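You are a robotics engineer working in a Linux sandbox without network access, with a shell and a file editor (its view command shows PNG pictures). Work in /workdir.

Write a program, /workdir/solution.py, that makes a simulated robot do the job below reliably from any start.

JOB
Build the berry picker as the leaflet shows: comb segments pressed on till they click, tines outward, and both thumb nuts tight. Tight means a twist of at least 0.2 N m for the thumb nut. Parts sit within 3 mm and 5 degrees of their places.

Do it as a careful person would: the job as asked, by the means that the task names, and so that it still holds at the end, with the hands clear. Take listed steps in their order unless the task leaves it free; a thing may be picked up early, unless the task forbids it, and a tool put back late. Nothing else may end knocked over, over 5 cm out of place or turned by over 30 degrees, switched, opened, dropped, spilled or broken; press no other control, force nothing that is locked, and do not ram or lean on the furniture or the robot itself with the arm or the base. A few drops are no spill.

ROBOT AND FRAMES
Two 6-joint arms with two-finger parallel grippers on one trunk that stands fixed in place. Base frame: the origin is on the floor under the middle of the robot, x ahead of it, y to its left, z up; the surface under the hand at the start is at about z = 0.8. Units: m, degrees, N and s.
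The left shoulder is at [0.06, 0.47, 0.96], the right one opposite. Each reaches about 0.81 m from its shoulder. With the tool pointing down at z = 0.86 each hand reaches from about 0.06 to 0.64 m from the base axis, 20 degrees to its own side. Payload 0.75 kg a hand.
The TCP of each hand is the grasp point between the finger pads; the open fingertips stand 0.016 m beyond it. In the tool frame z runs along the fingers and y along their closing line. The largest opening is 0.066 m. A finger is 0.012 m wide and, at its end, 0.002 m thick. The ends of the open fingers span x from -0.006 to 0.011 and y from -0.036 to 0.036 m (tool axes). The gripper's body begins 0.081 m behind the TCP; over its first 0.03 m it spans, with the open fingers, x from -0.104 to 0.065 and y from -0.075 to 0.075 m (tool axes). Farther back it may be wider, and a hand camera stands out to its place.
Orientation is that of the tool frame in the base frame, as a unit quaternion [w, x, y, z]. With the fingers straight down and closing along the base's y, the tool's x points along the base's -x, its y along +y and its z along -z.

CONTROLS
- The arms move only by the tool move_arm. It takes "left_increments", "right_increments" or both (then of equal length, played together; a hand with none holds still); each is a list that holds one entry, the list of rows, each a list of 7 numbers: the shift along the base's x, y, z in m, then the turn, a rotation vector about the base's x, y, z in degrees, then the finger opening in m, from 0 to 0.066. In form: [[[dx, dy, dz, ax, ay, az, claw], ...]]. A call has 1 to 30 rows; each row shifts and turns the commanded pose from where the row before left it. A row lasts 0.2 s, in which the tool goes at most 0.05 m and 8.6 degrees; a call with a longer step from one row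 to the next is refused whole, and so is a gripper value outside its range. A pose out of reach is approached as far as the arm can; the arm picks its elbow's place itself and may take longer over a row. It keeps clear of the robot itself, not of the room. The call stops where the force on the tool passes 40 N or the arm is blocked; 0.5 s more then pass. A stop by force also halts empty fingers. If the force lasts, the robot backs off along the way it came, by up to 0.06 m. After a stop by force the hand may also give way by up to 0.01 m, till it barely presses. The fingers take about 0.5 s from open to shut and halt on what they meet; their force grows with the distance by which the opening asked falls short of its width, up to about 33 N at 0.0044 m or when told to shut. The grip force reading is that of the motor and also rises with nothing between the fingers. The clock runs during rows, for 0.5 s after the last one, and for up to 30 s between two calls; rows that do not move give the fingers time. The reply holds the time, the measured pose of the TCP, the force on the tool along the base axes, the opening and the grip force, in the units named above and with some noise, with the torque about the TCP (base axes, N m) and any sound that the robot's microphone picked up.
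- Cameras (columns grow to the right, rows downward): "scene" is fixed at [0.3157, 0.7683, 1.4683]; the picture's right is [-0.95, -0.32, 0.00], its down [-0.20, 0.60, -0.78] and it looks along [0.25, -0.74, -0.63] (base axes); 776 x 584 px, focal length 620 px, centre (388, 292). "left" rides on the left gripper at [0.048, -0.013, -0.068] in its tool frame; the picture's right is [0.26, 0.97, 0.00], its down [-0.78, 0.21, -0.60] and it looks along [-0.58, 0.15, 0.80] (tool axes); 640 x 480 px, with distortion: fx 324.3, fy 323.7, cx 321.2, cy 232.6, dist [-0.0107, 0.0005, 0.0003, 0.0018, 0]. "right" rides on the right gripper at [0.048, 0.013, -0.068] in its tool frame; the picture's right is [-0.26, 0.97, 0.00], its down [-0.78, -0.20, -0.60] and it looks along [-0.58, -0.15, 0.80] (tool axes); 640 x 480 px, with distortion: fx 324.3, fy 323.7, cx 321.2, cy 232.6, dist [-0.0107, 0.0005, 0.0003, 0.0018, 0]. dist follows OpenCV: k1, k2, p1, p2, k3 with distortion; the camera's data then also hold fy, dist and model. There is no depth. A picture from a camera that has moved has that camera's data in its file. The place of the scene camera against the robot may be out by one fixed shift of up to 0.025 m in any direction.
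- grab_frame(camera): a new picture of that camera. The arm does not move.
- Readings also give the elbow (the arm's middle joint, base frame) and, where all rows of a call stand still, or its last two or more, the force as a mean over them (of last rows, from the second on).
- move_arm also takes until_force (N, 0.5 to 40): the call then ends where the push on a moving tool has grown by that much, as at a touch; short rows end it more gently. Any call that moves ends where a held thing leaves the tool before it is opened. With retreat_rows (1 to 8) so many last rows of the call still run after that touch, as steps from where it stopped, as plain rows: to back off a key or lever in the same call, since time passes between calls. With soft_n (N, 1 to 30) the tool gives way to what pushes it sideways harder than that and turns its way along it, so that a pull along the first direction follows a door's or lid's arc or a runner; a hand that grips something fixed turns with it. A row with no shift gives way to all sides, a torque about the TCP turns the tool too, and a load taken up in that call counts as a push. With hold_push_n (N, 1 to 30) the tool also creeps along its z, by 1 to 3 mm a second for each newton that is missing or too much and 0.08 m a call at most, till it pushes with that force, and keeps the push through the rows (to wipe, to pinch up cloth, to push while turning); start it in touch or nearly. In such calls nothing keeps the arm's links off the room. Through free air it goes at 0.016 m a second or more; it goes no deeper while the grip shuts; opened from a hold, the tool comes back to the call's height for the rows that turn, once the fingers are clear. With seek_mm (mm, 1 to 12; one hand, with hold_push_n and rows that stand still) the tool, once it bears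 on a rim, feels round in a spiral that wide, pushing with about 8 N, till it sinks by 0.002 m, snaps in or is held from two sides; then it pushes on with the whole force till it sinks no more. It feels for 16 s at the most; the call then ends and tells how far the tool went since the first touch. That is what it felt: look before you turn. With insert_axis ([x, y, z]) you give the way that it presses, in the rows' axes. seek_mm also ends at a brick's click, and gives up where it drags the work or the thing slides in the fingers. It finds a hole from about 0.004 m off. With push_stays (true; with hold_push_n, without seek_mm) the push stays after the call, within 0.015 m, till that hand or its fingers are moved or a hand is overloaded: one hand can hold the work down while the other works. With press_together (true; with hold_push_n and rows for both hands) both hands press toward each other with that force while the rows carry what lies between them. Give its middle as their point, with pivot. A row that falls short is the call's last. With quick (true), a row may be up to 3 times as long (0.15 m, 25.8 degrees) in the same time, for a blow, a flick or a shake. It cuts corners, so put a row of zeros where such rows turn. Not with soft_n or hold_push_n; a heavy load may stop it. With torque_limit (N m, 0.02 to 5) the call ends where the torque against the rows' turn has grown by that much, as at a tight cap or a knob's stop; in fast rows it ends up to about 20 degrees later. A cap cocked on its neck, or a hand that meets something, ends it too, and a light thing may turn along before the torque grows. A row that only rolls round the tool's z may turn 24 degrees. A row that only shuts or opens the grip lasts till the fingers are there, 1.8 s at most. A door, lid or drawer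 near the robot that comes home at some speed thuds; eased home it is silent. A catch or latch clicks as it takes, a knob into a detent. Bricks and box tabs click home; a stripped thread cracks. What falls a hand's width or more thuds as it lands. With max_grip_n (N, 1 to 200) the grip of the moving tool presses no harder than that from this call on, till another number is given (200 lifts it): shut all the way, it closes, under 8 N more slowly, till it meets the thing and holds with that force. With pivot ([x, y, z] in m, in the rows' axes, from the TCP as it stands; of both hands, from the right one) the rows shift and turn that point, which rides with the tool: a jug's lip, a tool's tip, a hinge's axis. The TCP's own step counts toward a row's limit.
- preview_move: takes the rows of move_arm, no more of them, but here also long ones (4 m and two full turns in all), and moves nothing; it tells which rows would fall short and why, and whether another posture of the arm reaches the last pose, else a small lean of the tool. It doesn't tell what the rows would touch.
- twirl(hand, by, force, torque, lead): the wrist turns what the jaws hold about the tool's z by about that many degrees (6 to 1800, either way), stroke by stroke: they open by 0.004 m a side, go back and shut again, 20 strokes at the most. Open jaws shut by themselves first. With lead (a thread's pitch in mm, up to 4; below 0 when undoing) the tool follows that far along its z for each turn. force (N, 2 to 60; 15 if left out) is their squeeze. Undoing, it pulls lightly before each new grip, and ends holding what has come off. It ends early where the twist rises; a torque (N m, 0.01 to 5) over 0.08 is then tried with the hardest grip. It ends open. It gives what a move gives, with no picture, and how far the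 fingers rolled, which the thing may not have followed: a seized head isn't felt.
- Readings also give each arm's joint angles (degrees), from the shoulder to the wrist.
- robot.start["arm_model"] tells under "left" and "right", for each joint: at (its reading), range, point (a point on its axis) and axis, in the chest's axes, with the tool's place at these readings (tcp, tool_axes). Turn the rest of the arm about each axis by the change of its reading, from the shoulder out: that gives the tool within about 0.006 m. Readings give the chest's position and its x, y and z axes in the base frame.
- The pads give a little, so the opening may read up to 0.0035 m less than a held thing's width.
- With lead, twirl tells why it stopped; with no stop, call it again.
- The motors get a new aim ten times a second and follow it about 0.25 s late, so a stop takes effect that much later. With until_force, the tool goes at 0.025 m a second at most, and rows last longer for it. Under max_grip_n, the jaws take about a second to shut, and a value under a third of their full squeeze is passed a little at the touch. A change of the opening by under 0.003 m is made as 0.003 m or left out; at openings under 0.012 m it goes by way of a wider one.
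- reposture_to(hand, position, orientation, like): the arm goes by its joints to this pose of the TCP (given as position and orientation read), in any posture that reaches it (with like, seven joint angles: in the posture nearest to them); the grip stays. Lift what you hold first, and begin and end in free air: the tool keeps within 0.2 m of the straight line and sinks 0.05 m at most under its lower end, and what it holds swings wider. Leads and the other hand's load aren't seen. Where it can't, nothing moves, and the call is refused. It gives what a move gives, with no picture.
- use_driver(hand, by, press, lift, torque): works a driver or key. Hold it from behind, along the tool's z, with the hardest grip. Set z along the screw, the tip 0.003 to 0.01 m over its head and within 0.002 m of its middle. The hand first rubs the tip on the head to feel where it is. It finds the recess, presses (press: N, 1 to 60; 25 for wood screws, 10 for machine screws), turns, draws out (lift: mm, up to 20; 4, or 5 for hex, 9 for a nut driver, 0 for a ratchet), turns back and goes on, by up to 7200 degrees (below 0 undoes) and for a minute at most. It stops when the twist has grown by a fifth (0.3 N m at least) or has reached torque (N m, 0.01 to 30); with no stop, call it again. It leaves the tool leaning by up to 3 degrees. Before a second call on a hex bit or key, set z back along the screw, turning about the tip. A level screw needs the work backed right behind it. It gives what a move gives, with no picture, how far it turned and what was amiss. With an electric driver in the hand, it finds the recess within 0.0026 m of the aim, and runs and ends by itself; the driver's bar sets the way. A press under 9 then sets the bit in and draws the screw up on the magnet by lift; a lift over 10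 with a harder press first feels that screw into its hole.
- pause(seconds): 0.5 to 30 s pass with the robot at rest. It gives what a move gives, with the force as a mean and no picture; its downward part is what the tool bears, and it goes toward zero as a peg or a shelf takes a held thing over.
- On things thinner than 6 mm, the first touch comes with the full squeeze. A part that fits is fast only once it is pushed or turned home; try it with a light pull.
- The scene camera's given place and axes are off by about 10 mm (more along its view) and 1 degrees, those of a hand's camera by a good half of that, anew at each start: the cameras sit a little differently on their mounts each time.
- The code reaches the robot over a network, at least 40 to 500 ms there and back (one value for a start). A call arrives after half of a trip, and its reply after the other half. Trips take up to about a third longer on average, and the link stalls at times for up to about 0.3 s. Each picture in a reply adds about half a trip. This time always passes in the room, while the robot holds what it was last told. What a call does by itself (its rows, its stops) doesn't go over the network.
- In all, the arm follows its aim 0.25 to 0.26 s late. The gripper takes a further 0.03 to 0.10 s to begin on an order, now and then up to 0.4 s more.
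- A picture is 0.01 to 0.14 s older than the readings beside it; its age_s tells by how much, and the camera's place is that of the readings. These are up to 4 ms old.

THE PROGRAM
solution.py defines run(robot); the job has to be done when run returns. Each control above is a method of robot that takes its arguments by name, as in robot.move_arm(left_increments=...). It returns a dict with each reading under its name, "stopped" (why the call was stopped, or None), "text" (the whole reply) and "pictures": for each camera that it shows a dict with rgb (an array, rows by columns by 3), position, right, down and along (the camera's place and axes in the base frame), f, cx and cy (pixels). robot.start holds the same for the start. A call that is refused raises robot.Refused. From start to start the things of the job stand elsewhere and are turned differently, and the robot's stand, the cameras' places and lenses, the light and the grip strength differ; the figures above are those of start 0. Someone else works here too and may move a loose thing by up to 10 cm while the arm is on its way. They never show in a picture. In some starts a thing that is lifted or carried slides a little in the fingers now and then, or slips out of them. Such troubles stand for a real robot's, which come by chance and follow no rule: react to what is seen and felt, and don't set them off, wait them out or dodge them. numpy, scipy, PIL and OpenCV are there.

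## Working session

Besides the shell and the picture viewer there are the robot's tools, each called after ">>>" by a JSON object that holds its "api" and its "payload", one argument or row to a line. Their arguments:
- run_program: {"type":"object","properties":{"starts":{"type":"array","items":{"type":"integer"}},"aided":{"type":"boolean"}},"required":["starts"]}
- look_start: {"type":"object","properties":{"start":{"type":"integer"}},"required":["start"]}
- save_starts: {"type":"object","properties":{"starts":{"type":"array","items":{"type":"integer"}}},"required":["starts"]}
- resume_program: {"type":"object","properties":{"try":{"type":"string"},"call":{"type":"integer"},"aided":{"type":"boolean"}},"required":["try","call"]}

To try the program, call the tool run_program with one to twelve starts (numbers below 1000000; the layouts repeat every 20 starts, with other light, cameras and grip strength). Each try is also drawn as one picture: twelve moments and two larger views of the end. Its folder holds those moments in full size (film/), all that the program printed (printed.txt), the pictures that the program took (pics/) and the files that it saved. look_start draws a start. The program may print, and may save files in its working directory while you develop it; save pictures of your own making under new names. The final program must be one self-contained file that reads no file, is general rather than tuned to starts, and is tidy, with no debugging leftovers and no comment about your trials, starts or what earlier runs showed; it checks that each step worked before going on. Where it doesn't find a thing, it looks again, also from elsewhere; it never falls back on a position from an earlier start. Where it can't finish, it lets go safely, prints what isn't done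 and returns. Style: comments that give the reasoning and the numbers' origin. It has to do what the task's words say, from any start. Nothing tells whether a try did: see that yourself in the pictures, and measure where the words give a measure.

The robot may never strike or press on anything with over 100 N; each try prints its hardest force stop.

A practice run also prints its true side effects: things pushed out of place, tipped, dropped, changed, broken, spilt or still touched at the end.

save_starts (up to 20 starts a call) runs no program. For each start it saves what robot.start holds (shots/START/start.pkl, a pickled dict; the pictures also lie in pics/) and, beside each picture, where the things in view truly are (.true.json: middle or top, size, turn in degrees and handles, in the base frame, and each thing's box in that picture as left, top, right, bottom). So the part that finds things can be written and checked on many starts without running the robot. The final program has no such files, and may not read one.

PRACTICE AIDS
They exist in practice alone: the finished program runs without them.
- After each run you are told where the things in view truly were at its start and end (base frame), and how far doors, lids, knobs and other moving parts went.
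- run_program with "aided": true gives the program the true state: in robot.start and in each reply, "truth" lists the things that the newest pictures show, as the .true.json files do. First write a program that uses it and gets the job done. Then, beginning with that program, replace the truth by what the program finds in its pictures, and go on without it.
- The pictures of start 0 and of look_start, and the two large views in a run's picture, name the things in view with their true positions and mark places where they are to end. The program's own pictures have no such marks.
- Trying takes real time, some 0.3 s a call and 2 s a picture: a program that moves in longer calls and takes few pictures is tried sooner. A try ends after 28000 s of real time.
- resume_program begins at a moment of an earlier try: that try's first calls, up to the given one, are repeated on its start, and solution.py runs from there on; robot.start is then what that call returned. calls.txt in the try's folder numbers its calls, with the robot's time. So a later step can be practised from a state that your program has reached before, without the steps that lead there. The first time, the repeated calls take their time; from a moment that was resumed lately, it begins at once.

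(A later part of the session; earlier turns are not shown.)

```bash
cd /workdir/runs; grep -B2 "SLID" 028_start*/log.txt | grep -v "SLID\|^--" | sed 's/028_start//; s/.log.txt-//' | tr -s ' '; grep -A32 "^strokes" 028_start40/log.txt | grep "turn\|strokes" | head -9 | tr -s ' '; grep "STROKE" 028_start40/log.txt | awk '{printf "%s:%s ",$3,$5}'; echo; grep -B26 "INSPECT nut" 028_start40/log.txt | grep "turn \|truth\|STROKE\|INSPECT" | tr -s ' ' | cut -c1-150
```

```text
40 fit held comb 0.31 n120 [-0.1 -0.1 -0.8 0.2 0.1 -0.1]
40 fit slid? 0.62 n118 [ 0. 0.8 -3.3 -0.2 0.1 -0.2]
40 fit held comb 0.52 n84 [ 0. -0.1 0.1 -0. -0. 0.1]
40 fit slid? 0.73 n124 [-0.1 -0.5 0.8 -1.2 0. 0.1]
40 fit held gate 0.20 n59 [ 0.2 -0.1 -0.1 -0.1 0.1 -0.2]
40 fit slid? 0.45 n65 [ -0. -13.4 0.4 -15.6 0. 0. ]
43 fit held gate 0.31 n41 [-0.3 -0.4 0.4 -0.6 0.8 0.7]
43 fit slid? 0.59 n41 [-0.8 -1. 3.5 -1.4 1. -0. ]
44 fit held bar 0.24 n84 [ 0.3 0.2 0.3 0.4 -0.1 -0.9]
44 fit slid? 0.60 n97 [ 0.3 3.2 -1.1 7.1 -0.1 -0.2]
54 fit held comb 0.35 n118 [ 0.1 0.1 -0.1 0.1 -0. -0.1]
54 fit slid? 0.55 n119 [ 0.1 -1.6 1.6 -8.6 -0. -0. ]
54 fit held back 0.30 n78 [-0. 0.1 -0.5 -0.1 -0.3 0.3]
54 fit slid? 0.54 n84 [ 0.2 0.1 -3.3 -0.6 -0. 0.1]
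strokes left -15 -255.0 -375.0
 turn -302 tool 0.12 up 0.12 0.0416 [7.5, -9.3, -2.4] [ 1.35 -1.78 2.45 0.08 0.25 -0.23]
 turn -308 tool 0.10 up 0.11 0.0416 [13.6, -14.5, -0.6] [ 0.14 -0.65 0.2 -0.17 0.09 -0.11]
 turn -312 tool 0.11 up 0.13 0.0416 [14.7, -15.8, 1.0] [ 0.16 -1.18 0.26 -0.09 -0.09 -0.12]
 turn -318 tool 0.03 up 0.05 0.0416 [-9.0, 7.6, 0.0] [ 1.31 -1.05 0.21 0.05 0.15 -0.15]
 turn -322 tool 0.12 up 0.13 0.0416 [-13.8, 11.7, -1.5] [ 1.85 -0.85 1.48 0.11 0.41 -0.23]
 turn -328 tool 0.12 up 0.13 0.0416 [-13.1, 11.7, -2.6] [ 1.44 -1.47 1.59 -0.04 0.5 -0.27]
 turn -375 tool 0.13 up 0.17 0.0244 [-14.8, 11.4, 3.9] [ 0.98 -0.66 -0.17 -0.06 0.28 -0.18]
 turn -375 tool 0.17 up 0.17 0.0244 [-13.1, 11.0, 2.4] [ 0.41 -1.13 1.28 -0.1 0.09 -0.08]
0.33:0.04 0.67:0.07 1.00:0.04 1.33:0.04 1.67:0.02 2.00:0.00 2.33:0.03 2.67:0.01 3.00:0.00 3.33:0.03 3.67:0.03 4.00:0.00 4.33:0.00 4.67:0.08 5.00:0.04 5.33:0.12 5.67:0.07 6.00:0.12 6.06:0.36 6.08:0.44 0.29:0.00 0.58:0.00 0.87:0.01 1.17:0.00 1.46:0.00 1.75:0.00 2.04:0.00 2.33:0.00 2.62:0.03 2.92:0.00 3.21:0.00 3.50:0.00 3.79:0.00 4.08:0.01 4.38:0.07 4.67:0.00 4.96:0.00 5.25:0.04 5.54:0.00 5.83:0.01 6.01:0.21 6.04:0.35 
 INSPECT nut 0.52 0.56 n78 [-0.14 0.36 -0.66 0.03 0.26 0.14] [-0.32 0.84 -1.41 0.45 0.82 4.37]
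 STROKE total 5.67 peak 0.07 23.6 time_s: 1102.2
 truth [([0.483, 0.076, 0.903], -145.0, 0)] [([0.477, 0.014], -85.0)]
 turn -275 tool 0.12 up 0.19 0.0244 [14.9, -16.6, 2.4] [-1.23 0.28 1.61 -0.07 -0.3 -0.45]
 turn -295 tool 0.09 up 0.14 0.0244 [13.5, -15.4, 2.0] [-0.84 0.32 1.49 -0.15 -0.24 -0.26]
 turn -315 tool 0.11 up 0.16 0.0244 [14.8, -15.3, 2.0] [-0.3 -0.16 1.57 -0.14 -0.4 -0.02]
 turn -335 tool 0.08 up 0.14 0.0244 [-10.8, 7.9, 1.8] [-0.44 -0.81 1.58 -0.06 0.17 -0.1 ]
 turn -355 tool 0.10 up 0.15 0.0244 [-12.0, 8.5, 2.2] [-0.54 -1.06 1.8 -0.03 0.19 -0.06]
 turn -375 tool 0.21 up 0.28 0.0244 [-13.5, 8.8, 1.4] [-1.04 -1.37 1.83 0.09 0.31 -0.23]
 STROKE total 6.00 peak 0.12 24.7 time_s: 1117.9
 truth [([0.483, 0.077, 0.903], 95.0, 0)] [([0.477, 0.015], -85.0)]
 turn -275 tool 0.46 up 0.49 0.0247 [13.6, -14.5, 2.6] [-0.17 -0.64 0.18 0.12 0.1 -1.02]
 STROKE total 6.06 peak 0.36 24.7 time_s: 1127.2
 truth [([0.483, 0.077, 0.903], 78.0, 0)] [([0.477, 0.015], -85.0)]
 turn -302 tool 0.36 up 0.39 0.0247 [11.7, -13.0, 2.5] [ 0.84 0.09 1.7 0.1 0.22 -0.8 ]
 turn -308 tool 0.54 up 0.56 0.0247 [11.7, -13.1, 3.2] [ 0.89 -0.11 1.79 -0.02 0.16 -0.89]
 STROKE total 6.08 peak 0.44 23.8 time_s: 1135.4
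 INSPECT nut 0.49 0.45 n76 [ 0.22 -0.13 -0.35 0.09 -0.18 0.07] [ 0.77 -0.29 -1.07 0.07 -0.87 2.83]
 INSPECT nut 0.72 0.74 n76 [ 0.11 0.1 -0.27 0.1 0.02 0.01] [ 0.21 0.37 -0.92 0.74 -0.09 -0.09]
 truth [([0.485, 0.069, 0.903], 73.0, 0), ([0.489, -0.054, 0.903], 94.0, 0)] [([0.476, 0.007], -88.0)]
 turn -201 tool 0.05 up 0.08 0.025 [10.4, 8.2, 1.2] [ 0.17 0.74 1.38 0.07 -0.37 0.04]
 turn -222 tool 0.01 up 0.10 0.025 [13.9, 12.9, 1.8] [ 0.91 0.27 1.14 -0.18 0.1 -0.26]
 turn -243 tool -0.02 up 0.09 0.025 [-7.1, -10.2, 2.7] [ 1.28 -0.35 1.31 0.01 0.2 0.15]
 turn -264 tool 0.05 up 0.15 0.025 [-6.5, -10.1, 4.0] [ 1.08 -0.99 1.42 0. 0.26 -0.17]
 turn -285 tool 0.09 up 0.17 0.025 [-10.4, -13.3, 3.3] [ 0.7 -1.43 1.61 0.49 0.41 -0.12]
 STROKE total 5.83 peak 0.01 23.6 time_s: 1482.8
 truth [([0.485, 0.068, 0.903], 73.0, 0), ([0.488, -0.055, 0.903], -10.0, 0)] [([0.475, 0.007], -89.0)]
 turn -201 tool 0.00 up 0.13 0.0244 [14.6, 11.9, 2.4] [-0.6 -1.07 0.27 0.28 -0.35 0.17]
 turn -222 tool 0.06 up 0.14 0.0244 [13.5, 11.3, 3.7] [-0.66 -1.9 0.44 -0.08 -0.25 -0.23]
 turn -243 tool 0.29 up 0.39 0.0244 [-7.2, -10.1, 4.1] [-0.41 -2.33 0.46 -0.16 0.24 -0.19]
 STROKE total 6.01 peak 0.21 24.8 time_s: 1495.8
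 truth [([0.487, 0.066, 0.903], 72.0, 0), ([0.488, -0.057, 0.903], -74.0, 0)] [([0.476, 0.005], -89.0)]
 turn -220 tool 0.34 up 0.41 0.0247 [13.3, 11.8, 2.4] [ 0.37 0.86 0.28 -0.13 0.16 -0.86]
 turn -225 tool 0.43 up 0.46 0.0247 [12.4, 11.2, 2.8] [ 0.67 0.6 0.2 -0.02 0.13 -0.85]
 STROKE total 6.04 peak 0.35 23.6 time_s: 1504.9
 INSPECT nut 0.49 0.53 n79 [ 0.47 0.15 -0.22 0.08 0.18 0.04] [ 1.3 0.73 -1.26 0.54 -0.2 1.34]
```

```bash
cd /workdir && wc -l src/* w/*.py && cat src/a_geom.py src/b_shape.py
```

```text
    97 src/a_geom.py
   147 src/b_shape.py
   201 src/c_pic.py
   156 src/c_zparts.py
   332 src/d_arm.py
   282 src/e_plan.py
   127 src/f_find.py
   311 src/g_bench.py
   351 src/h_act.py
    32 w/ba.py
    54 w/base.py
    94 w/dev.py
    32 w/dry.py
    22 w/eng.py
    26 w/kin.py
    19 w/lay.py
    59 w/models0.py
     9 w/mont.py
    16 w/pnp.py
    25 w/pv.py
    62 w/r1.py
    59 w/r2.py
    12 w/r3.py
    28 w/r4.py
     4 w/r5.py
     9 w/r6.py
    27 w/r7.py
    16 w/r8.py
    26 w/r9.py
    23 w/st.py
    17 w/sv.py
    19 w/t1.py
    29 w/t10.py
    43 w/t11.py
    14 w/t12.py
    20 w/t13.py
    14 w/t14.py
     8 w/t15.py
    16 w/t16.py
    14 w/t17.py
    33 w/t18.py
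    14 w/t19.py
    17 w/t2.py
    21 w/t20.py
    12 w/t21.py
    24 w/t22.py
    12 w/t23.py
    26 w/t24.py
    11 w/t25.py
    13 w/t26.py
     6 w/t27.py
    12 w/t28.py
    34 w/t29.py
    28 w/t3.py
    18 w/t30.py
    33 w/t31.py
    11 w/t32.py
     8 w/t33.py
    16 w/t34.py
    16 w/t35.py
     8 w/t36.py
    18 w/t37.py
    32 w/t38.py
    23 w/t39.py
     9 w/t4.py
    14 w/t40.py
    13 w/t41.py
    18 w/t42.py
    14 w/t43.py
    13 w/t44.py
    18 w/t45.py
    12 w/t5.py
    19 w/t6.py
    18 w/t7.py
    23 w/t8.py
    24 w/t9.py
    32 w/x1.py
    20 w/x2.py
  3545 total
import functools
import itertools

import cv2
import numpy as np
from scipy.optimize import linprog
from scipy.spatial import ConvexHull
from scipy.spatial.transform import Rotation

# ---------------------------------------------------------------------------
# Poses are 4 x 4 matrices; lengths in m and angles in rad unless a name or
# a factor (MM, DEG) says otherwise.
# ---------------------------------------------------------------------------
MM = 1e-3
DEG = np.pi / 180
X, Y, Z = np.eye(3)


def rot(vector):
    return cv2.Rodrigues(np.asarray(vector, float))[0]


def rotvec(matrix):
    return Rotation.from_matrix(matrix[:3, :3]).as_rotvec()


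def pose(at=(0, 0, 0), turn=None):
    T = np.eye(4)
    T[:3, 3] = at
    if turn is not None:
        T[:3, :3] = turn
    return T


def flat(x, y, z, yaw=0.0):
    return pose((x, y, z), rot(Z * yaw))


def inv(T):
    return pose(-T[:3, :3].T @ T[:3, 3], T[:3, :3].T)


def apply(T, points):
    return np.asarray(points) @ T[:3, :3].T + T[:3, 3]


def shifted(T, by):
    moved = T.copy()
    moved[..., :3, 3] += by
    return moved


def nudge(T, step):
    """T shifted by step[:3] and turned by step[3:], both in its own axes."""
    return T @ pose(step[:3], rot(step[3:]))


def between(A, B):
    """The step with which nudge takes A to B."""
    D = inv(A) @ B
    return np.r_[D[:3, 3], rotvec(D)]


def adjoint(T):
    """Turns a small step in T's own axes into the same step in T's parent frame."""
    A = np.zeros((6, 6))
    A[:3, :3] = A[3:, 3:] = T[:3, :3]
    A[:3, 3:] = np.cross(T[:3, 3], T[:3, :3].T).T
    return A


def yaw_of(T):
    return np.arctan2(T[1, 0] - T[0, 1], T[0, 0] + T[1, 1])


def tilt_of(T):
    return np.arccos(np.clip(T[2, 2], -1, 1))


def wrap(angle):
    return (angle + np.pi) % (2 * np.pi) - np.pi


def unit(v):
    return v / np.maximum(np.linalg.norm(v, axis=-1, keepdims=True), 1e-12)


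def spread(shift_mm, turn_deg):
    """Covariance of a pose from the standard deviations of its six numbers."""
    return np.diag(np.r_[np.ones(3) * shift_mm * MM, np.ones(3) * turn_deg * DEG] ** 2)



def on_level(T, shift_mm, turn_deg):
    """Covariance of the pose T of a thing that may have slid and turned on a level top."""
    A = adjoint(pose(turn=T[:3, :3].T))
    return A @ spread((shift_mm, shift_mm, 0.2), (0.2, 0.2, turn_deg)) @ A.T

# ---------------------------------------------------------------------------
# Models of the parts: points along their edges, and convex solids that hide
# edges from a camera and that the hand has to keep clear of.
# ---------------------------------------------------------------------------
WOOD, RED, YELLOW, BLACK, METAL, HOLE, BOARD, TINE = range(8)
# How much an edge counts in a fit. Bright metal mirrors its ground, which shifts its outline.
TRUST = np.array([1, 1, 1, 1, 0.7, 1, 1, 0.06])


class Shape:
    """Built in mm, kept in m."""

    def __init__(self):
        self.rows, self.solids, self.corners = [], [], []

    def edge(self, a, b, n1, n2, stuff, pitch=3.0, radius=0.0, count=None):
        """An edge between faces with normals n1 and n2, or (radius) a round bar's flank."""
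        a, b = np.array(a, float), np.array(b, float)
        count = count or max(2, int(round(np.linalg.norm(b - a) / pitch)))
        for s in (np.arange(count) + 0.7) / (count + 0.4):
            self.rows.append([*(a + s * (b - a)) * MM, *unit(b - a), *n1, *n2, radius * MM, stuff])

    def ring(self, centre, axis, radius, stuff, count=12):
        """A rim: of a cylinder's end that faces along axis, or of a hole."""
        u = unit(np.cross(axis, X if abs(axis[0]) < 0.9 else Y))
        for angle in (np.arange(count) + 0.5) * 2 * np.pi / count:
            out = rot(np.array(axis) * angle) @ u
            self.rows.append([*(centre + radius * out) * MM, *np.cross(axis, out), *axis,
                              *(axis if stuff == HOLE else out), 0, stuff])
            if stuff == HOLE:
                self.rows[-1][9:12] = out

    def solid(self, outline, axis, low, high):
        """A convex prism; outline runs anticlockwise round the axis (0, 1 or 2)."""
        u, v, w = np.roll(np.eye(3), -axis - 1, axis=0)
        ring = np.array(outline, float) @ [u, v]
        normals = unit(np.cross(np.roll(ring, -1, axis=0) - ring, w))
        self.solids.append((np.vstack([normals, w, -w]),
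                            np.r_[(normals * ring).sum(1), high, -low] * MM))
        self.corners.append(np.vstack([ring + low * w, ring + high * w]) * MM)

    def prism(self, outline, axis, low, high, stuff, pieces=None, pitch=3.0):
        """A prism with its edges; pieces splits an outline that is not convex."""
        u, v, w = np.roll(np.eye(3), -axis - 1, axis=0)
        ring = np.array(outline, float) @ [u, v]
        normals = unit(np.cross(np.roll(ring, -1, axis=0) - ring, w))
        for i, (a, b) in enumerate(zip(ring, np.roll(ring, -1, axis=0))):
            self.edge(a + low * w, b + low * w, normals[i], -w, stuff, pitch)
            self.edge(a + high * w, b + high * w, normals[i], w, stuff, pitch)
            if np.cross(normals[i - 1], normals[i]) @ w > 0:
                self.edge(a + low * w, a + high * w, normals[i - 1], normals[i], stuff, pitch)
        for piece in pieces or [outline]:
            self.solid(piece, axis, low, high)

    def box(self, xs, ys, zs, stuff, pitch=3.0):
        outline = [(xs[0], ys[0]), (xs[1], ys[0]), (xs[1], ys[1]), (xs[0], ys[1])]
        self.prism(outline, 2, *zs, stuff, pitch=pitch)

    def bar(self, centre, axis, low, high, radius, stuff, pitch=3.0, cone=0.0):
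        """A round bar along an axis; its last stretch of length cone tapers."""
        u, v, w = np.roll(np.eye(3), -axis - 1, axis=0)
        c = centre[0] * u + centre[1] * v
        for side in (-1, 1):
            self.edge(c + low * w, c + (high - cone) * w, w, w, stuff, pitch, side * radius)
        angles = np.arange(8) * np.pi / 4
        self.solid(np.c_[np.cos(angles), np.sin(angles)] * radius + centre, axis, low, high)

    def lump(self, corners, stuff, pitch=3.0):
        """The convex body round some corners."""
        corners = np.array(corners, float)
        hull = ConvexHull(corners)
        normals = hull.equations[:, :3]
        for i, k in itertools.product(range(len(normals)), range(3)):
            j = hull.neighbors[i, k]
            if i < j and normals[i] @ normals[j] < 0.95:
                self.edge(*corners[np.delete(hull.simplices[i], k)], normals[i], normals[j], stuff, pitch)
        self.solids.append((normals, -hull.equations[:, 3] * MM))
        self.corners.append(corners * MM)

    def add(self, other, T):
        rows = np.array(other.rows)
        turned = (rows[:, :12].reshape(-1, 4, 3) @ T[:3, :3].T).reshape(-1, 12)
        turned[:, :3] += T[:3, 3]
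        self.rows += np.c_[turned, rows[:, 12:]].tolist()
        self.solids += [(n @ T[:3, :3].T, b + n @ T[:3, :3].T @ T[:3, 3]) for n, b in other.solids]
        self.corners += [apply(T, c) for c in other.corners]

    def done(self):
        rows = np.array(self.rows)
        self.points, self.tangents = rows[:, 0:3], rows[:, 3:6]
        self.n1, self.n2, self.radius = rows[:, 6:9], rows[:, 9:12], rows[:, 12]
        self.stuff = rows[:, 13].astype(int)
        # All solids get the same number of faces, so that they are tested in one go.
        most = max(len(b) for _, b in self.solids)
        self.faces = np.array([np.resize(n, (most, 3)) for n, _ in self.solids])
        self.offsets = np.array([np.resize(b, most) for _, b in self.solids])
        self.hull = np.vstack(self.corners)
        self.probes = np.vstack([self.hull, (self.points + np.cross(self.tangents, (0.6, 0.64, 0.48))
                                             * self.radius[:, None])[::2]])
        self.low, self.high = self.hull.min(0), self.hull.max(0)
        self.middle, self.span = (self.low + self.high) / 2, np.linalg.norm(self.high - self.low) / 2
        return self

    def outline(self, eye):
        """Edge points as seen from eye: place, way out of the part, and whether
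        the point is on the outline (else on a crease) and faces the eye at all."""
        view = unit(eye - self.points)
        across = unit(np.cross(self.tangents, view))
        points = self.points + across * self.radius[:, None]
        f1, f2 = (self.n1 * view).sum(1), (self.n2 * view).sum(1)
        is_round, is_hole = self.radius != 0, self.stuff == HOLE
        out = np.where(is_round[:, None], across * np.sign(self.radius)[:, None], self.n1 + self.n2)
        out[is_hole] = self.n2[is_hole]
        rim = is_round | is_hole | (np.minimum(f1, f2) < 0)
        seen = np.where(is_hole, f1 > 0.3, is_round | (np.maximum(f1, f2) > 0.03))
        return points, across * np.sign((across * out).sum(1))[:, None], rim, seen

    def hides(self, points, eye, slack=0.3 * MM):
        """Which of the lines from points to eye pass through the part."""
        start = np.einsum('sfk,nk->nsf', self.faces, points) - self.offsets + slack
        end = self.faces @ eye - self.offsets + slack
        with np.errstate(divide='ignore', invalid='ignore'):
            cross = start / (start - end)
        enter = np.where(start > 0, np.where(end < 0, cross, 2.0), 0.0).max(2)
        leave = np.where((start <= 0) & (end > 0), cross, 1.0).min(2)
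        return (enter < leave).any(1)

    def distance(self, points, far):
        """About how far the nearest of the points lies outside the part, up to far."""
        points = points[((points > self.low - far) & (points < self.high + far)).all(1)]
        return (self.faces @ points.T - self.offsets[..., None]).max(1).min(initial=far)


def clearance(a, A, b, B, far=20 * MM):
    """About how far shape a at pose A is from shape b at pose B, up to far."""
    D = inv(A) @ B
    if np.linalg.norm(apply(D, b.middle) - a.middle) > a.span + b.span + far:
        return far
    return min(a.distance(apply(D, b.probes), far), b.distance(apply(inv(D), a.probes), far))



def overlap(a, A, b, B):
    """Whether the two shapes would have to pass through each other."""
    cores = apply(inv(A) @ B, [corners.mean(0) for corners in b.corners])
    return clearance(a, A, b, B) < -3 * MM or a.distance(cores, 1 * MM) < -1 * MM
```

```bash
cd /workdir && cat src/c_pic.py src/c_zparts.py
```

```text
# ---------------------------------------------------------------------------
# Pictures, and fitting a model's edges to them.
# ---------------------------------------------------------------------------
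class Picture:
    def __init__(self, data):
        self.rgb = np.asarray(data['rgb'])
        self.smooth = cv2.GaussianBlur(self.rgb.astype(np.float32), (0, 0), 0.6)
        self.f = np.array([data['f'], data.get('fy', data['f'])])
        self.centre = np.array([data['cx'], data['cy']])
        self.dist = np.array(data.get('dist', np.zeros(5)), float)
        u, _, vt = np.linalg.svd(np.c_[data['right'], data['down'], data['along']])
        self.told = pose(data['position'], u @ vt)
        self.free = np.ones(self.rgb.shape[:2], bool)

    def project(self, points):
        """Pixels of points that are given in the camera's axes."""
        xy = points[..., :2] / np.maximum(points[..., 2:], 5 * MM)
        x, y = np.moveaxis(np.clip(xy, -2, 2), -1, 0)
        k1, k2, p1, p2, k3 = self.dist
        r2 = x * x + y * y
        k = 1 + r2 * (k1 + r2 * (k2 + r2 * k3))
        return np.stack([x * k + 2 * p1 * x * y + p2 * (r2 + 2 * x * x),
                         y * k + 2 * p2 * x * y + p1 * (r2 + 2 * y * y)], -1) * self.f + self.centre

    def rays(self, pixels):
        matrix = np.array([[self.f[0], 0, self.centre[0]], [0, self.f[1], self.centre[1]], [0, 0, 1]])
        xy = cv2.undistortPoints(np.array(pixels, float).reshape(-1, 1, 2), matrix, self.dist)[:, 0]
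        return np.c_[xy, np.ones(len(xy))]

    def shows(self, pixels, border=3):
        height, width = self.free.shape
        u, v = np.moveaxis(np.round(pixels).astype(int), -1, 0)
        inside = (u >= border) & (u < width - border) & (v >= border) & (v < height - border)
        return inside & self.free[v.clip(0, height - 1), u.clip(0, width - 1)]

    def sample(self, pixels):
        pixels = pixels.astype(np.float32)
        return cv2.remap(self.smooth, pixels[..., 0], pixels[..., 1], cv2.INTER_CUBIC,
                         borderMode=cv2.BORDER_REPLICATE)


def hues(rgb):
    """log(R/G) and log(G/B), which a shadow leaves alone; the 12 calms the noise in the dark."""
    logs = np.log(np.maximum(rgb, 0) + 12)
    return logs[..., 0] - logs[..., 1], logs[..., 1] - logs[..., 2], logs.mean(-1)


def soft(value, low, high):
    return np.clip((value - low) / (high - low), 0, 1)


def likeness(stuff, inner, outer):
    """How well (0.1 to 1) the colours on the two sides of an outline suit the part's stuff."""
    (u1, v1, l1), (u0, v0, l0) = hues(inner), hues(outer)
    glare = soft(l1 - l0, 0.1, 0.3) * soft(inner.min(-1), 140, 190)
    suits = np.choose(stuff, [
        soft(u1 - u0 + 0.3 * (v1 - v0), -0.02, 0.1) * soft(u1, 0.6, 0.4),    # wood
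        soft(u1 - u0, 0.03, 0.25) * soft(u1, 0.15, 0.35),                    # red
        np.maximum(soft(v1 - v0, 0.03, 0.2) * soft(v1, 0.15, 0.35), glare),  # yellow, brass
        soft(inner.max(-1), 200, 150) * (0.5 + 0.5 * soft(l0 - l1, -0.1, 0.1)),    # black
        np.ones_like(u1),                                                    # metal mirrors anything
        soft(l0 - l1, 0.0, 0.2),                                             # hole
        soft(u0 - u1, 0.0, 0.08),                                            # green board
        np.ones_like(u1)])                                                   # tine
    return 0.1 + 0.9 * suits


def visible_edges(picture, shape, T, others=()):
    """The model's edge points that the picture can show, for the model at T in the camera's axes.
    others are (shape, pose in the camera's axes) of things that may stand in the way."""
    eye = inv(T)[:3, 3]
    points, out, rim, seen = shape.outline(eye)
    in_camera = apply(T, points)
    pixels = picture.project(in_camera)
    keep = np.flatnonzero(seen & picture.shows(pixels) & (in_camera[:, 2] > 15 * MM))
    keep = keep[~shape.hides(points[keep], eye)]
    for other, U in others:
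        back = inv(U)
        keep = keep[~other.hides(apply(back, in_camera[keep]), back[:3, 3], slack=-0.5 * MM)]
    along = picture.project(apply(T, points[keep] + shape.tangents[keep] * 0.2 * MM)) - pixels[keep]
    normal = unit(along)[:, ::-1] * (1, -1)
    outward = picture.project(apply(T, points[keep] + out[keep] * 0.2 * MM)) - pixels[keep]
    normal *= np.where((normal * outward).sum(1) < 0, -1, 1)[:, None]
    return keep, points[keep], pixels[keep], normal, rim[keep]


def edge_profiles(picture, pixels, normal, stuff, rim, reach):
    """Along each point's normal, at whole pixels from -reach to reach: how much there is an
    edge (0 to 1, only at the steepest places), and where exactly it lies."""
    steps = np.arange(-reach - 3, reach + 4)
    line = pixels[:, None] + normal[:, None] * steps[:, None]
    aside = normal[:, None, ::-1] * (1.2, -1.2)
    before, here, after = (picture.sample(line + k * aside) for k in (-1, 0, 1))
    colour = (before + here + after) / 3
    slope = np.linalg.norm(colour[:, 2:] - colour[:, :-2], axis=2) / 2
    left, middle, right = slope[:, 1:-3], slope[:, 2:-2], slope[:, 3:-1]
    peak = (middle > left) & (middle >= right) & picture.shows(line[:, 3:-3], 2)
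    where = steps[3:-3] + np.clip(0.5 * (left - right) / np.minimum(left - 2 * middle + right, -1e-6), -0.5, 0.5)
    # An edge that crosses the model's edge at an angle is not that edge.
    skew = np.linalg.norm(after - before, axis=2)[:, 3:-3] / 2.4
    contrast = middle / (2.0 + 0.03 * colour[:, 3:-3].mean(2))
    worth = peak * contrast ** 2 / (1 + contrast ** 2) * soft(skew / (middle + 1), 0.7, 0.3)
    suits = likeness(stuff[:, None], colour[:, 1:-5], colour[:, 5:-1])
    return worth * np.where(rim[:, None], suits, 0.7), where


def pixel_slopes(picture, T, points, normal):
    """How far each edge point moves along its normal for a small step of T."""
    p = apply(T, points)
    n = normal * picture.f
    g = np.c_[n, -(n * p[:, :2]).sum(1) / p[:, 2]] / p[:, 2:] @ T[:3, :3]
    return np.c_[g, np.cross(points, g)]


class Fit:
    """A model's pose in the camera's axes (T), what the picture alone tells about it (info,
    with pull, the gradient at T), the covariance with the guess counted in, the share of the
    edge points that were met (score) and how many there are."""

    def __init__(self, T, info, pull, covariance, score, count):
        self.T, self.info, self.pull, self.covariance = T, info, pull, covariance
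        self.score, self.count = score, count


# Edges are found to about 0.4 px, but neighbours err alike; so each counts as 1.2 px.
EDGE_NOISE = 1.2


def refine(picture, shape, T, guess, covariance, others=(), widths=(3.0, 1.8, 1.1, 0.8)):
    """Draws the model from T onto the nearest edges, ever more narrowly."""
    prior = np.linalg.inv(covariance)
    for width in widths:
        keep, points, pixels, normal, rim = visible_edges(picture, shape, T, others)
        if len(keep) < 8:
            return Fit(guess, np.zeros((6, 6)), np.zeros(6), covariance, 0.0, len(keep))
        worth, where = edge_profiles(picture, pixels, normal, shape.stuff[keep], rim, int(2.5 * width) + 1)
        J = pixel_slopes(picture, T, points, normal)
        gone, step = between(guess, T), np.zeros(6)
        for _ in range(5):
            miss = where - (J @ step)[:, None]
            share = worth * np.exp(-0.5 * (miss / width) ** 2)
            met = share.max(1)
            share *= TRUST[shape.stuff[keep], None] / (share.sum(1, keepdims=True) + 0.15)
            info = (J.T * share.sum(1)) @ J / EDGE_NOISE ** 2
            pull = J.T @ (share * miss).sum(1) / EDGE_NOISE ** 2
            change = np.linalg.solve(info + prior, pull - prior @ (gone + step))
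            step += change
        T = nudge(T, step)
    score = np.average(met, weights=np.sqrt(TRUST[shape.stuff[keep]]))
    return Fit(T, info, pull - info @ change, np.linalg.inv(info + prior), score, len(keep))


def fit(picture, shape, guess, covariance, others=(), tries=3):
    """The best pose near a guess. Many poses that the guess allows are scored against the edge
    profiles, the best ones are bred on, and the winners are refined."""
    keep, points, pixels, normal, rim = visible_edges(picture, shape, guess, others)
    if len(keep) < 8:
        return Fit(guess, np.zeros((6, 6)), np.zeros(6), covariance, 0.0, len(keep))
    rng = np.random.default_rng(len(keep))
    some = rng.permutation(len(keep))[:260]
    root = np.linalg.cholesky(covariance)
    J = pixel_slopes(picture, guess, points[some], normal[some]) @ root
    reach = int(np.clip(2.8 * np.percentile(np.linalg.norm(J, axis=1), 85), 5, 70))
    worth, _ = edge_profiles(picture, pixels[some], normal[some], shape.stuff[keep[some]], rim[some], reach)
    # In these axes the guess is a unit ball, and gain tells the pixels moved for a unit step.
    _, gain, axes = np.linalg.svd(J / np.sqrt(len(some)), full_matrices=False)
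    J, root = J @ axes.T, root @ axes.T
    offsets = np.arange(-reach, reach + 1)
    rows = np.arange(len(some))
    crowd = rng.normal(size=(2500, 6)) * np.where(gain > 2, 1.2, 0.3)
    for width in (4.0, 3.0, 2.2, 1.6, 1.2):
        bell = np.exp(-0.5 * (np.arange(-10, 11) / width) ** 2)
        padded = np.pad(worth, ((0, 0), (10, 10)))
        near = np.max([padded[:, i:i + len(offsets)] * b for i, b in enumerate(bell) if b > 0.05], axis=0)
        near[:, [0, -1]] = 0
        cells = np.clip(np.rint(crowd @ J.T).astype(int) + reach, 0, 2 * reach)
        scores = near[rows, cells].mean(1) - 0.004 * (crowd ** 2).sum(1)
        best = distinct(crowd[np.argsort(-scores)[:300]], gain, 1.5 * width, 10)
        jitter = rng.normal(size=(len(best), 90, 6)) * np.minimum(0.5 * width / gain, 0.5)
        jitter[:, 0] = 0
        crowd = (best[:, None] + jitter).reshape(-1, 6)
    fits = [refine(picture, shape, nudge(guess, root @ c), guess, covariance, others)
            for c in distinct(best, gain, 3.0, tries)]
    for f in fits:      # a pose must not gain by hiding the edges that don't suit it
        f.score *= min(f.count / len(keep), 1)
    return max(fits, key=lambda f: f.score - 0.004 * surprise(between(guess, f.T), covariance))


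def distinct(crowd, gain, pixels, most):
    """The first few of the crowd that lie that many pixels from each other."""
    kept = []
    while len(crowd) and len(kept) < most:
        kept.append(crowd[0])
        crowd = crowd[np.linalg.norm((crowd - crowd[0]) * gain, axis=1) > pixels]
    return np.array(kept)


def surprise(step, covariance):
    return step @ np.linalg.solve(covariance, step)


# ---------------------------------------------------------------------------
# The parts, in mm, measured from many views of them. Each has its origin in the
# middle of its underside and the floor's axes: x from the comb to the back, z up.
# ---------------------------------------------------------------------------
PLATE = 9.0          # thickness of the floor and of the handle plate
WALL = 62.0          # height of the sides and the back
ROD_X, ROD_Y, ROD_TOP = 11.5, 61.5, 94.0
COMB_X, COMB_PITCH = -54.0, 18.0
BACK_X, NOTCH_X = 59.0, -30.0


def make_floor():
    s = Shape()
    s.box((-65, 65), (-68, 68), (0, PLATE), WOOD)
    for i, x in itertools.product(range(6), (COMB_X - 5.5, COMB_X + 5.5)):
        stud = (x, (i - 2.5) * COMB_PITCH)
        s.bar(stud, 2, PLATE, PLATE + 10, 2.35, METAL, pitch=4, cone=1.5)
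        s.ring(np.r_[stud, PLATE + 10], Z, 1.4, METAL, 4)
    for (x, y), side in itertools.product([(COMB_X, ROD_Y), (50, ROD_Y), (BACK_X, 35)], (-1, 1)):
        s.bar((x, side * y), 2, PLATE, PLATE + 14, 3.0, METAL, cone=1.2)
        s.ring(np.r_[x, side * y, PLATE + 13], Z, 2.9, METAL, 6)
    for side in (-1, 1):
        s.bar((ROD_X, side * ROD_Y), 2, PLATE, ROD_TOP, 2.75, METAL, cone=2)
        s.ring(np.r_[ROD_X, side * ROD_Y, ROD_TOP], Z, 1.9, METAL, 6)
    return s.done()


def make_comb():
    s = Shape()
    s.box((-11, 11), (-8.5, 8.5), (0, 18), BLACK, pitch=1.5)
    for y in (-4.5, 4.5):
        s.bar((y, 4.0), 0, -87, -11, 1.5, TINE, pitch=4)
    return s.done()


def make_bar():
    s = Shape()
    s.prism([(-68, 0), (-55, 0), (-55, 19), (55, 19), (55, 0), (68, 0), (68, 28), (-68, 28)],
            0, -9.8, 9.8, METAL,
            [[(-68, 0), (-55, 0), (-55, 28), (-68, 28)], [(55, 0), (68, 0), (68, 28), (55, 28)],
             [(-68, 19), (68, 19), (68, 28), (-68, 28)]])
    for side in (-1, 1):
        s.ring(np.r_[0, side * ROD_Y, 28], Z, 3.5, HOLE)
    return s.done()


def make_side():
    s = Shape()
    s.prism([(0, -42), (28.3, -42), (28.3, -65), (41.5, -65), (WALL, -42), (WALL, -35), (53, -35),
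             (53, -25), (WALL, -25), (WALL, 65), (0, 65)], 1, -6.5, 6.5, RED,
            [[(0, -42), (53, -42), (53, 65), (0, 65)],
             [(28.3, -65), (41.5, -65), (WALL, -42), (WALL, -35), (28.3, -35)],
             [(28.3, -25), (WALL, -25), (WALL, 65), (28.3, 65)]])
    for x in (ROD_X, 50):
        s.ring(np.r_[x, 0, WALL], Z, 3.4, HOLE)
    return s.done()


def make_back():
    s = Shape()
    s.box((-6, 6), (-54, 54), (0, WALL), RED)
    for y in (-35, 35):
        s.ring(np.r_[0, y, WALL], Z, 3.4, HOLE)
    return s.done()


def make_gate():
    s = Shape()
    s.box((-2, 2), (-52, 52), (0, 48), YELLOW)
    s.bar((48, 0), 1, -67, 67, 3.9, YELLOW)
    for side in (-1, 1):
        s.ring(np.r_[0, side * 67, 48], Y * side, 3.9, YELLOW)
    return s.done()


def make_lid():
    """The handle plate."""
    s = Shape()
    s.box((-53.5, 53.5), (-68, 68), (0, PLATE), WOOD)
    for side in (-1, 1):
        s.box(sorted((side * 41.5, side * 50.5)), (-8.5, 8.5), (PLATE, 51), WOOD)
        s.ring(np.r_[0, side * ROD_Y, PLATE], Z, 3.4, HOLE)
        for x in np.arange(-38, 39, 4.0):    # the grip is a barrel, 22 mm across in its middle
            s.edge((x - 1, 0, 41.5), (x + 1, 0, 41.5), X, X, RED, count=1,
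                   radius=side * (11.1 - 2.0 * (x / 41.5) ** 2))
    angles = np.arange(8) * np.pi / 4
    s.solid(np.c_[np.cos(angles), np.sin(angles)] * 9.5 + (0, 41.5), 0, -41.5, 41.5)
    return s.done()


def make_nut():
    s = Shape()
    s.bar((0, 0), 2, 4, 15, 13, YELLOW, pitch=2)
    s.ring(np.r_[0, 0, 16], Z, 12.55, YELLOW, 36)
    s.ring(np.r_[0, 0, 4], -Z, 13, YELLOW, 36)
    s.ring(np.r_[0, 0, 16], Z, 3.05, HOLE, 16)
    s.solid([(-5, -5), (5, -5), (5, 5), (-5, 5)], 2, 0, 4)      # the hub on which it stands
    return s.done()


def make_block(half_x, half_y, height, stuff, pitch=4.0):
    s = Shape()
    s.box((-half_x, half_x), (-half_y, half_y), (0, height), stuff, pitch)
    return s.done()


def make_board():
    """The work board, with its origin on top."""
    s = Shape()
    s.box((-210, 210), (-380, 380), (-15, 0), BOARD, pitch=12)
    return s.done()


def make_surroundings():
    """What stands round the board and is tall: a grow bag off its left end, the leaflet behind."""
    s = Shape()
    angles = np.arange(20) * np.pi / 10
    for radius, low, high in ((158, -15, 75), (172, 75, 235)):
        s.prism(np.c_[np.cos(angles), np.sin(angles)] * radius + (-16, 581), 2, low, high, BLACK, pitch=25)
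    s.box((235, 400), (-500, 500), (-15, 400), BLACK, pitch=100)
    return s.done()


SHAPES = dict(board=make_board(), surroundings=make_surroundings(),
              floor=make_floor(), comb=make_comb(), bar=make_bar(), side=make_side(),
              back=make_back(), gate=make_gate(), lid=make_lid(), nut=make_nut(),
              rack=make_block(45, 22, 18, WOOD), tines=make_block(39, 52, 40, TINE))


# Where the parts belong on the floor, in the leaflet's order.
SEATS = dict(comb=[(COMB_X, (2.5 - i) * COMB_PITCH, PLATE) for i in range(6)],
             bar=[(COMB_X, 0, PLATE)],
             side=[(0, ROD_Y, PLATE), (0, -ROD_Y, PLATE)],
             back=[(BACK_X, 0, PLATE)],
             gate=[(NOTCH_X, 0, PLATE + 53 + 3.9 - 48)],
             lid=[(ROD_X, 0, PLATE + WALL)],
             nut=[(ROD_X, ROD_Y, 2 * PLATE + WALL), (ROD_X, -ROD_Y, 2 * PLATE + WALL)])
# The way in, from where a part clears its neighbours: x and z from its seat, and a turn about z.
# The back has only 1 mm of play between the sides, so it goes in askew and is squared in there.
WAYS_IN = dict(comb=[(0, 27, 0)], bar=[(0, 32, 0)], side=[(0, 102, 0)], gate=[(0, 65, 0)], lid=[(0, 40, 0)],
               back=[(-22, 74, 28), (-22, 42, 28), (-22, 38, 0), (0, 34, 0)], nut=[(0, 31, 0)])
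# Where it has to be threaded on or in: the height above its seat, and the points of it that must hit.
ENTRIES = dict(comb=[(10, [(-11, 0, 0), (11, 0, 0)])],
               bar=[(15, [(0, -ROD_Y, 0), (0, ROD_Y, 0)])],
               side=[(85, [(ROD_X, 0, 0)]), (14, [(50, 0, 0)])],
               back=[(14, [(0, -35, 0), (0, 35, 0)])],
               gate=[(7, [(0, -ROD_Y, 48), (0, ROD_Y, 48)])],
               lid=[(23, [(0, -ROD_Y, 0), (0, ROD_Y, 0)])],
               nut=[(14, [(0, 0, 0)])])
# How many turns about its z leave a part looking the same.
SYMMETRY = dict(board=2, floor=1, comb=1, side=1, bar=2, back=2, gate=2, lid=2, nut=24)
# The thin parts come standing in the slots of racks: a slot's pose in the part's frame.
SLOTS = dict(side=flat(10 * MM, 0, -6 * MM), back=flat(0, 0, -6 * MM, np.pi / 2), gate=flat(0, 0, -6 * MM, np.pi / 2))
# The mounted tines stand out over the board, 11 mm above it; nothing may lie under them.
TINES_AT = flat(-104 * MM, 0, -15 * MM)
```

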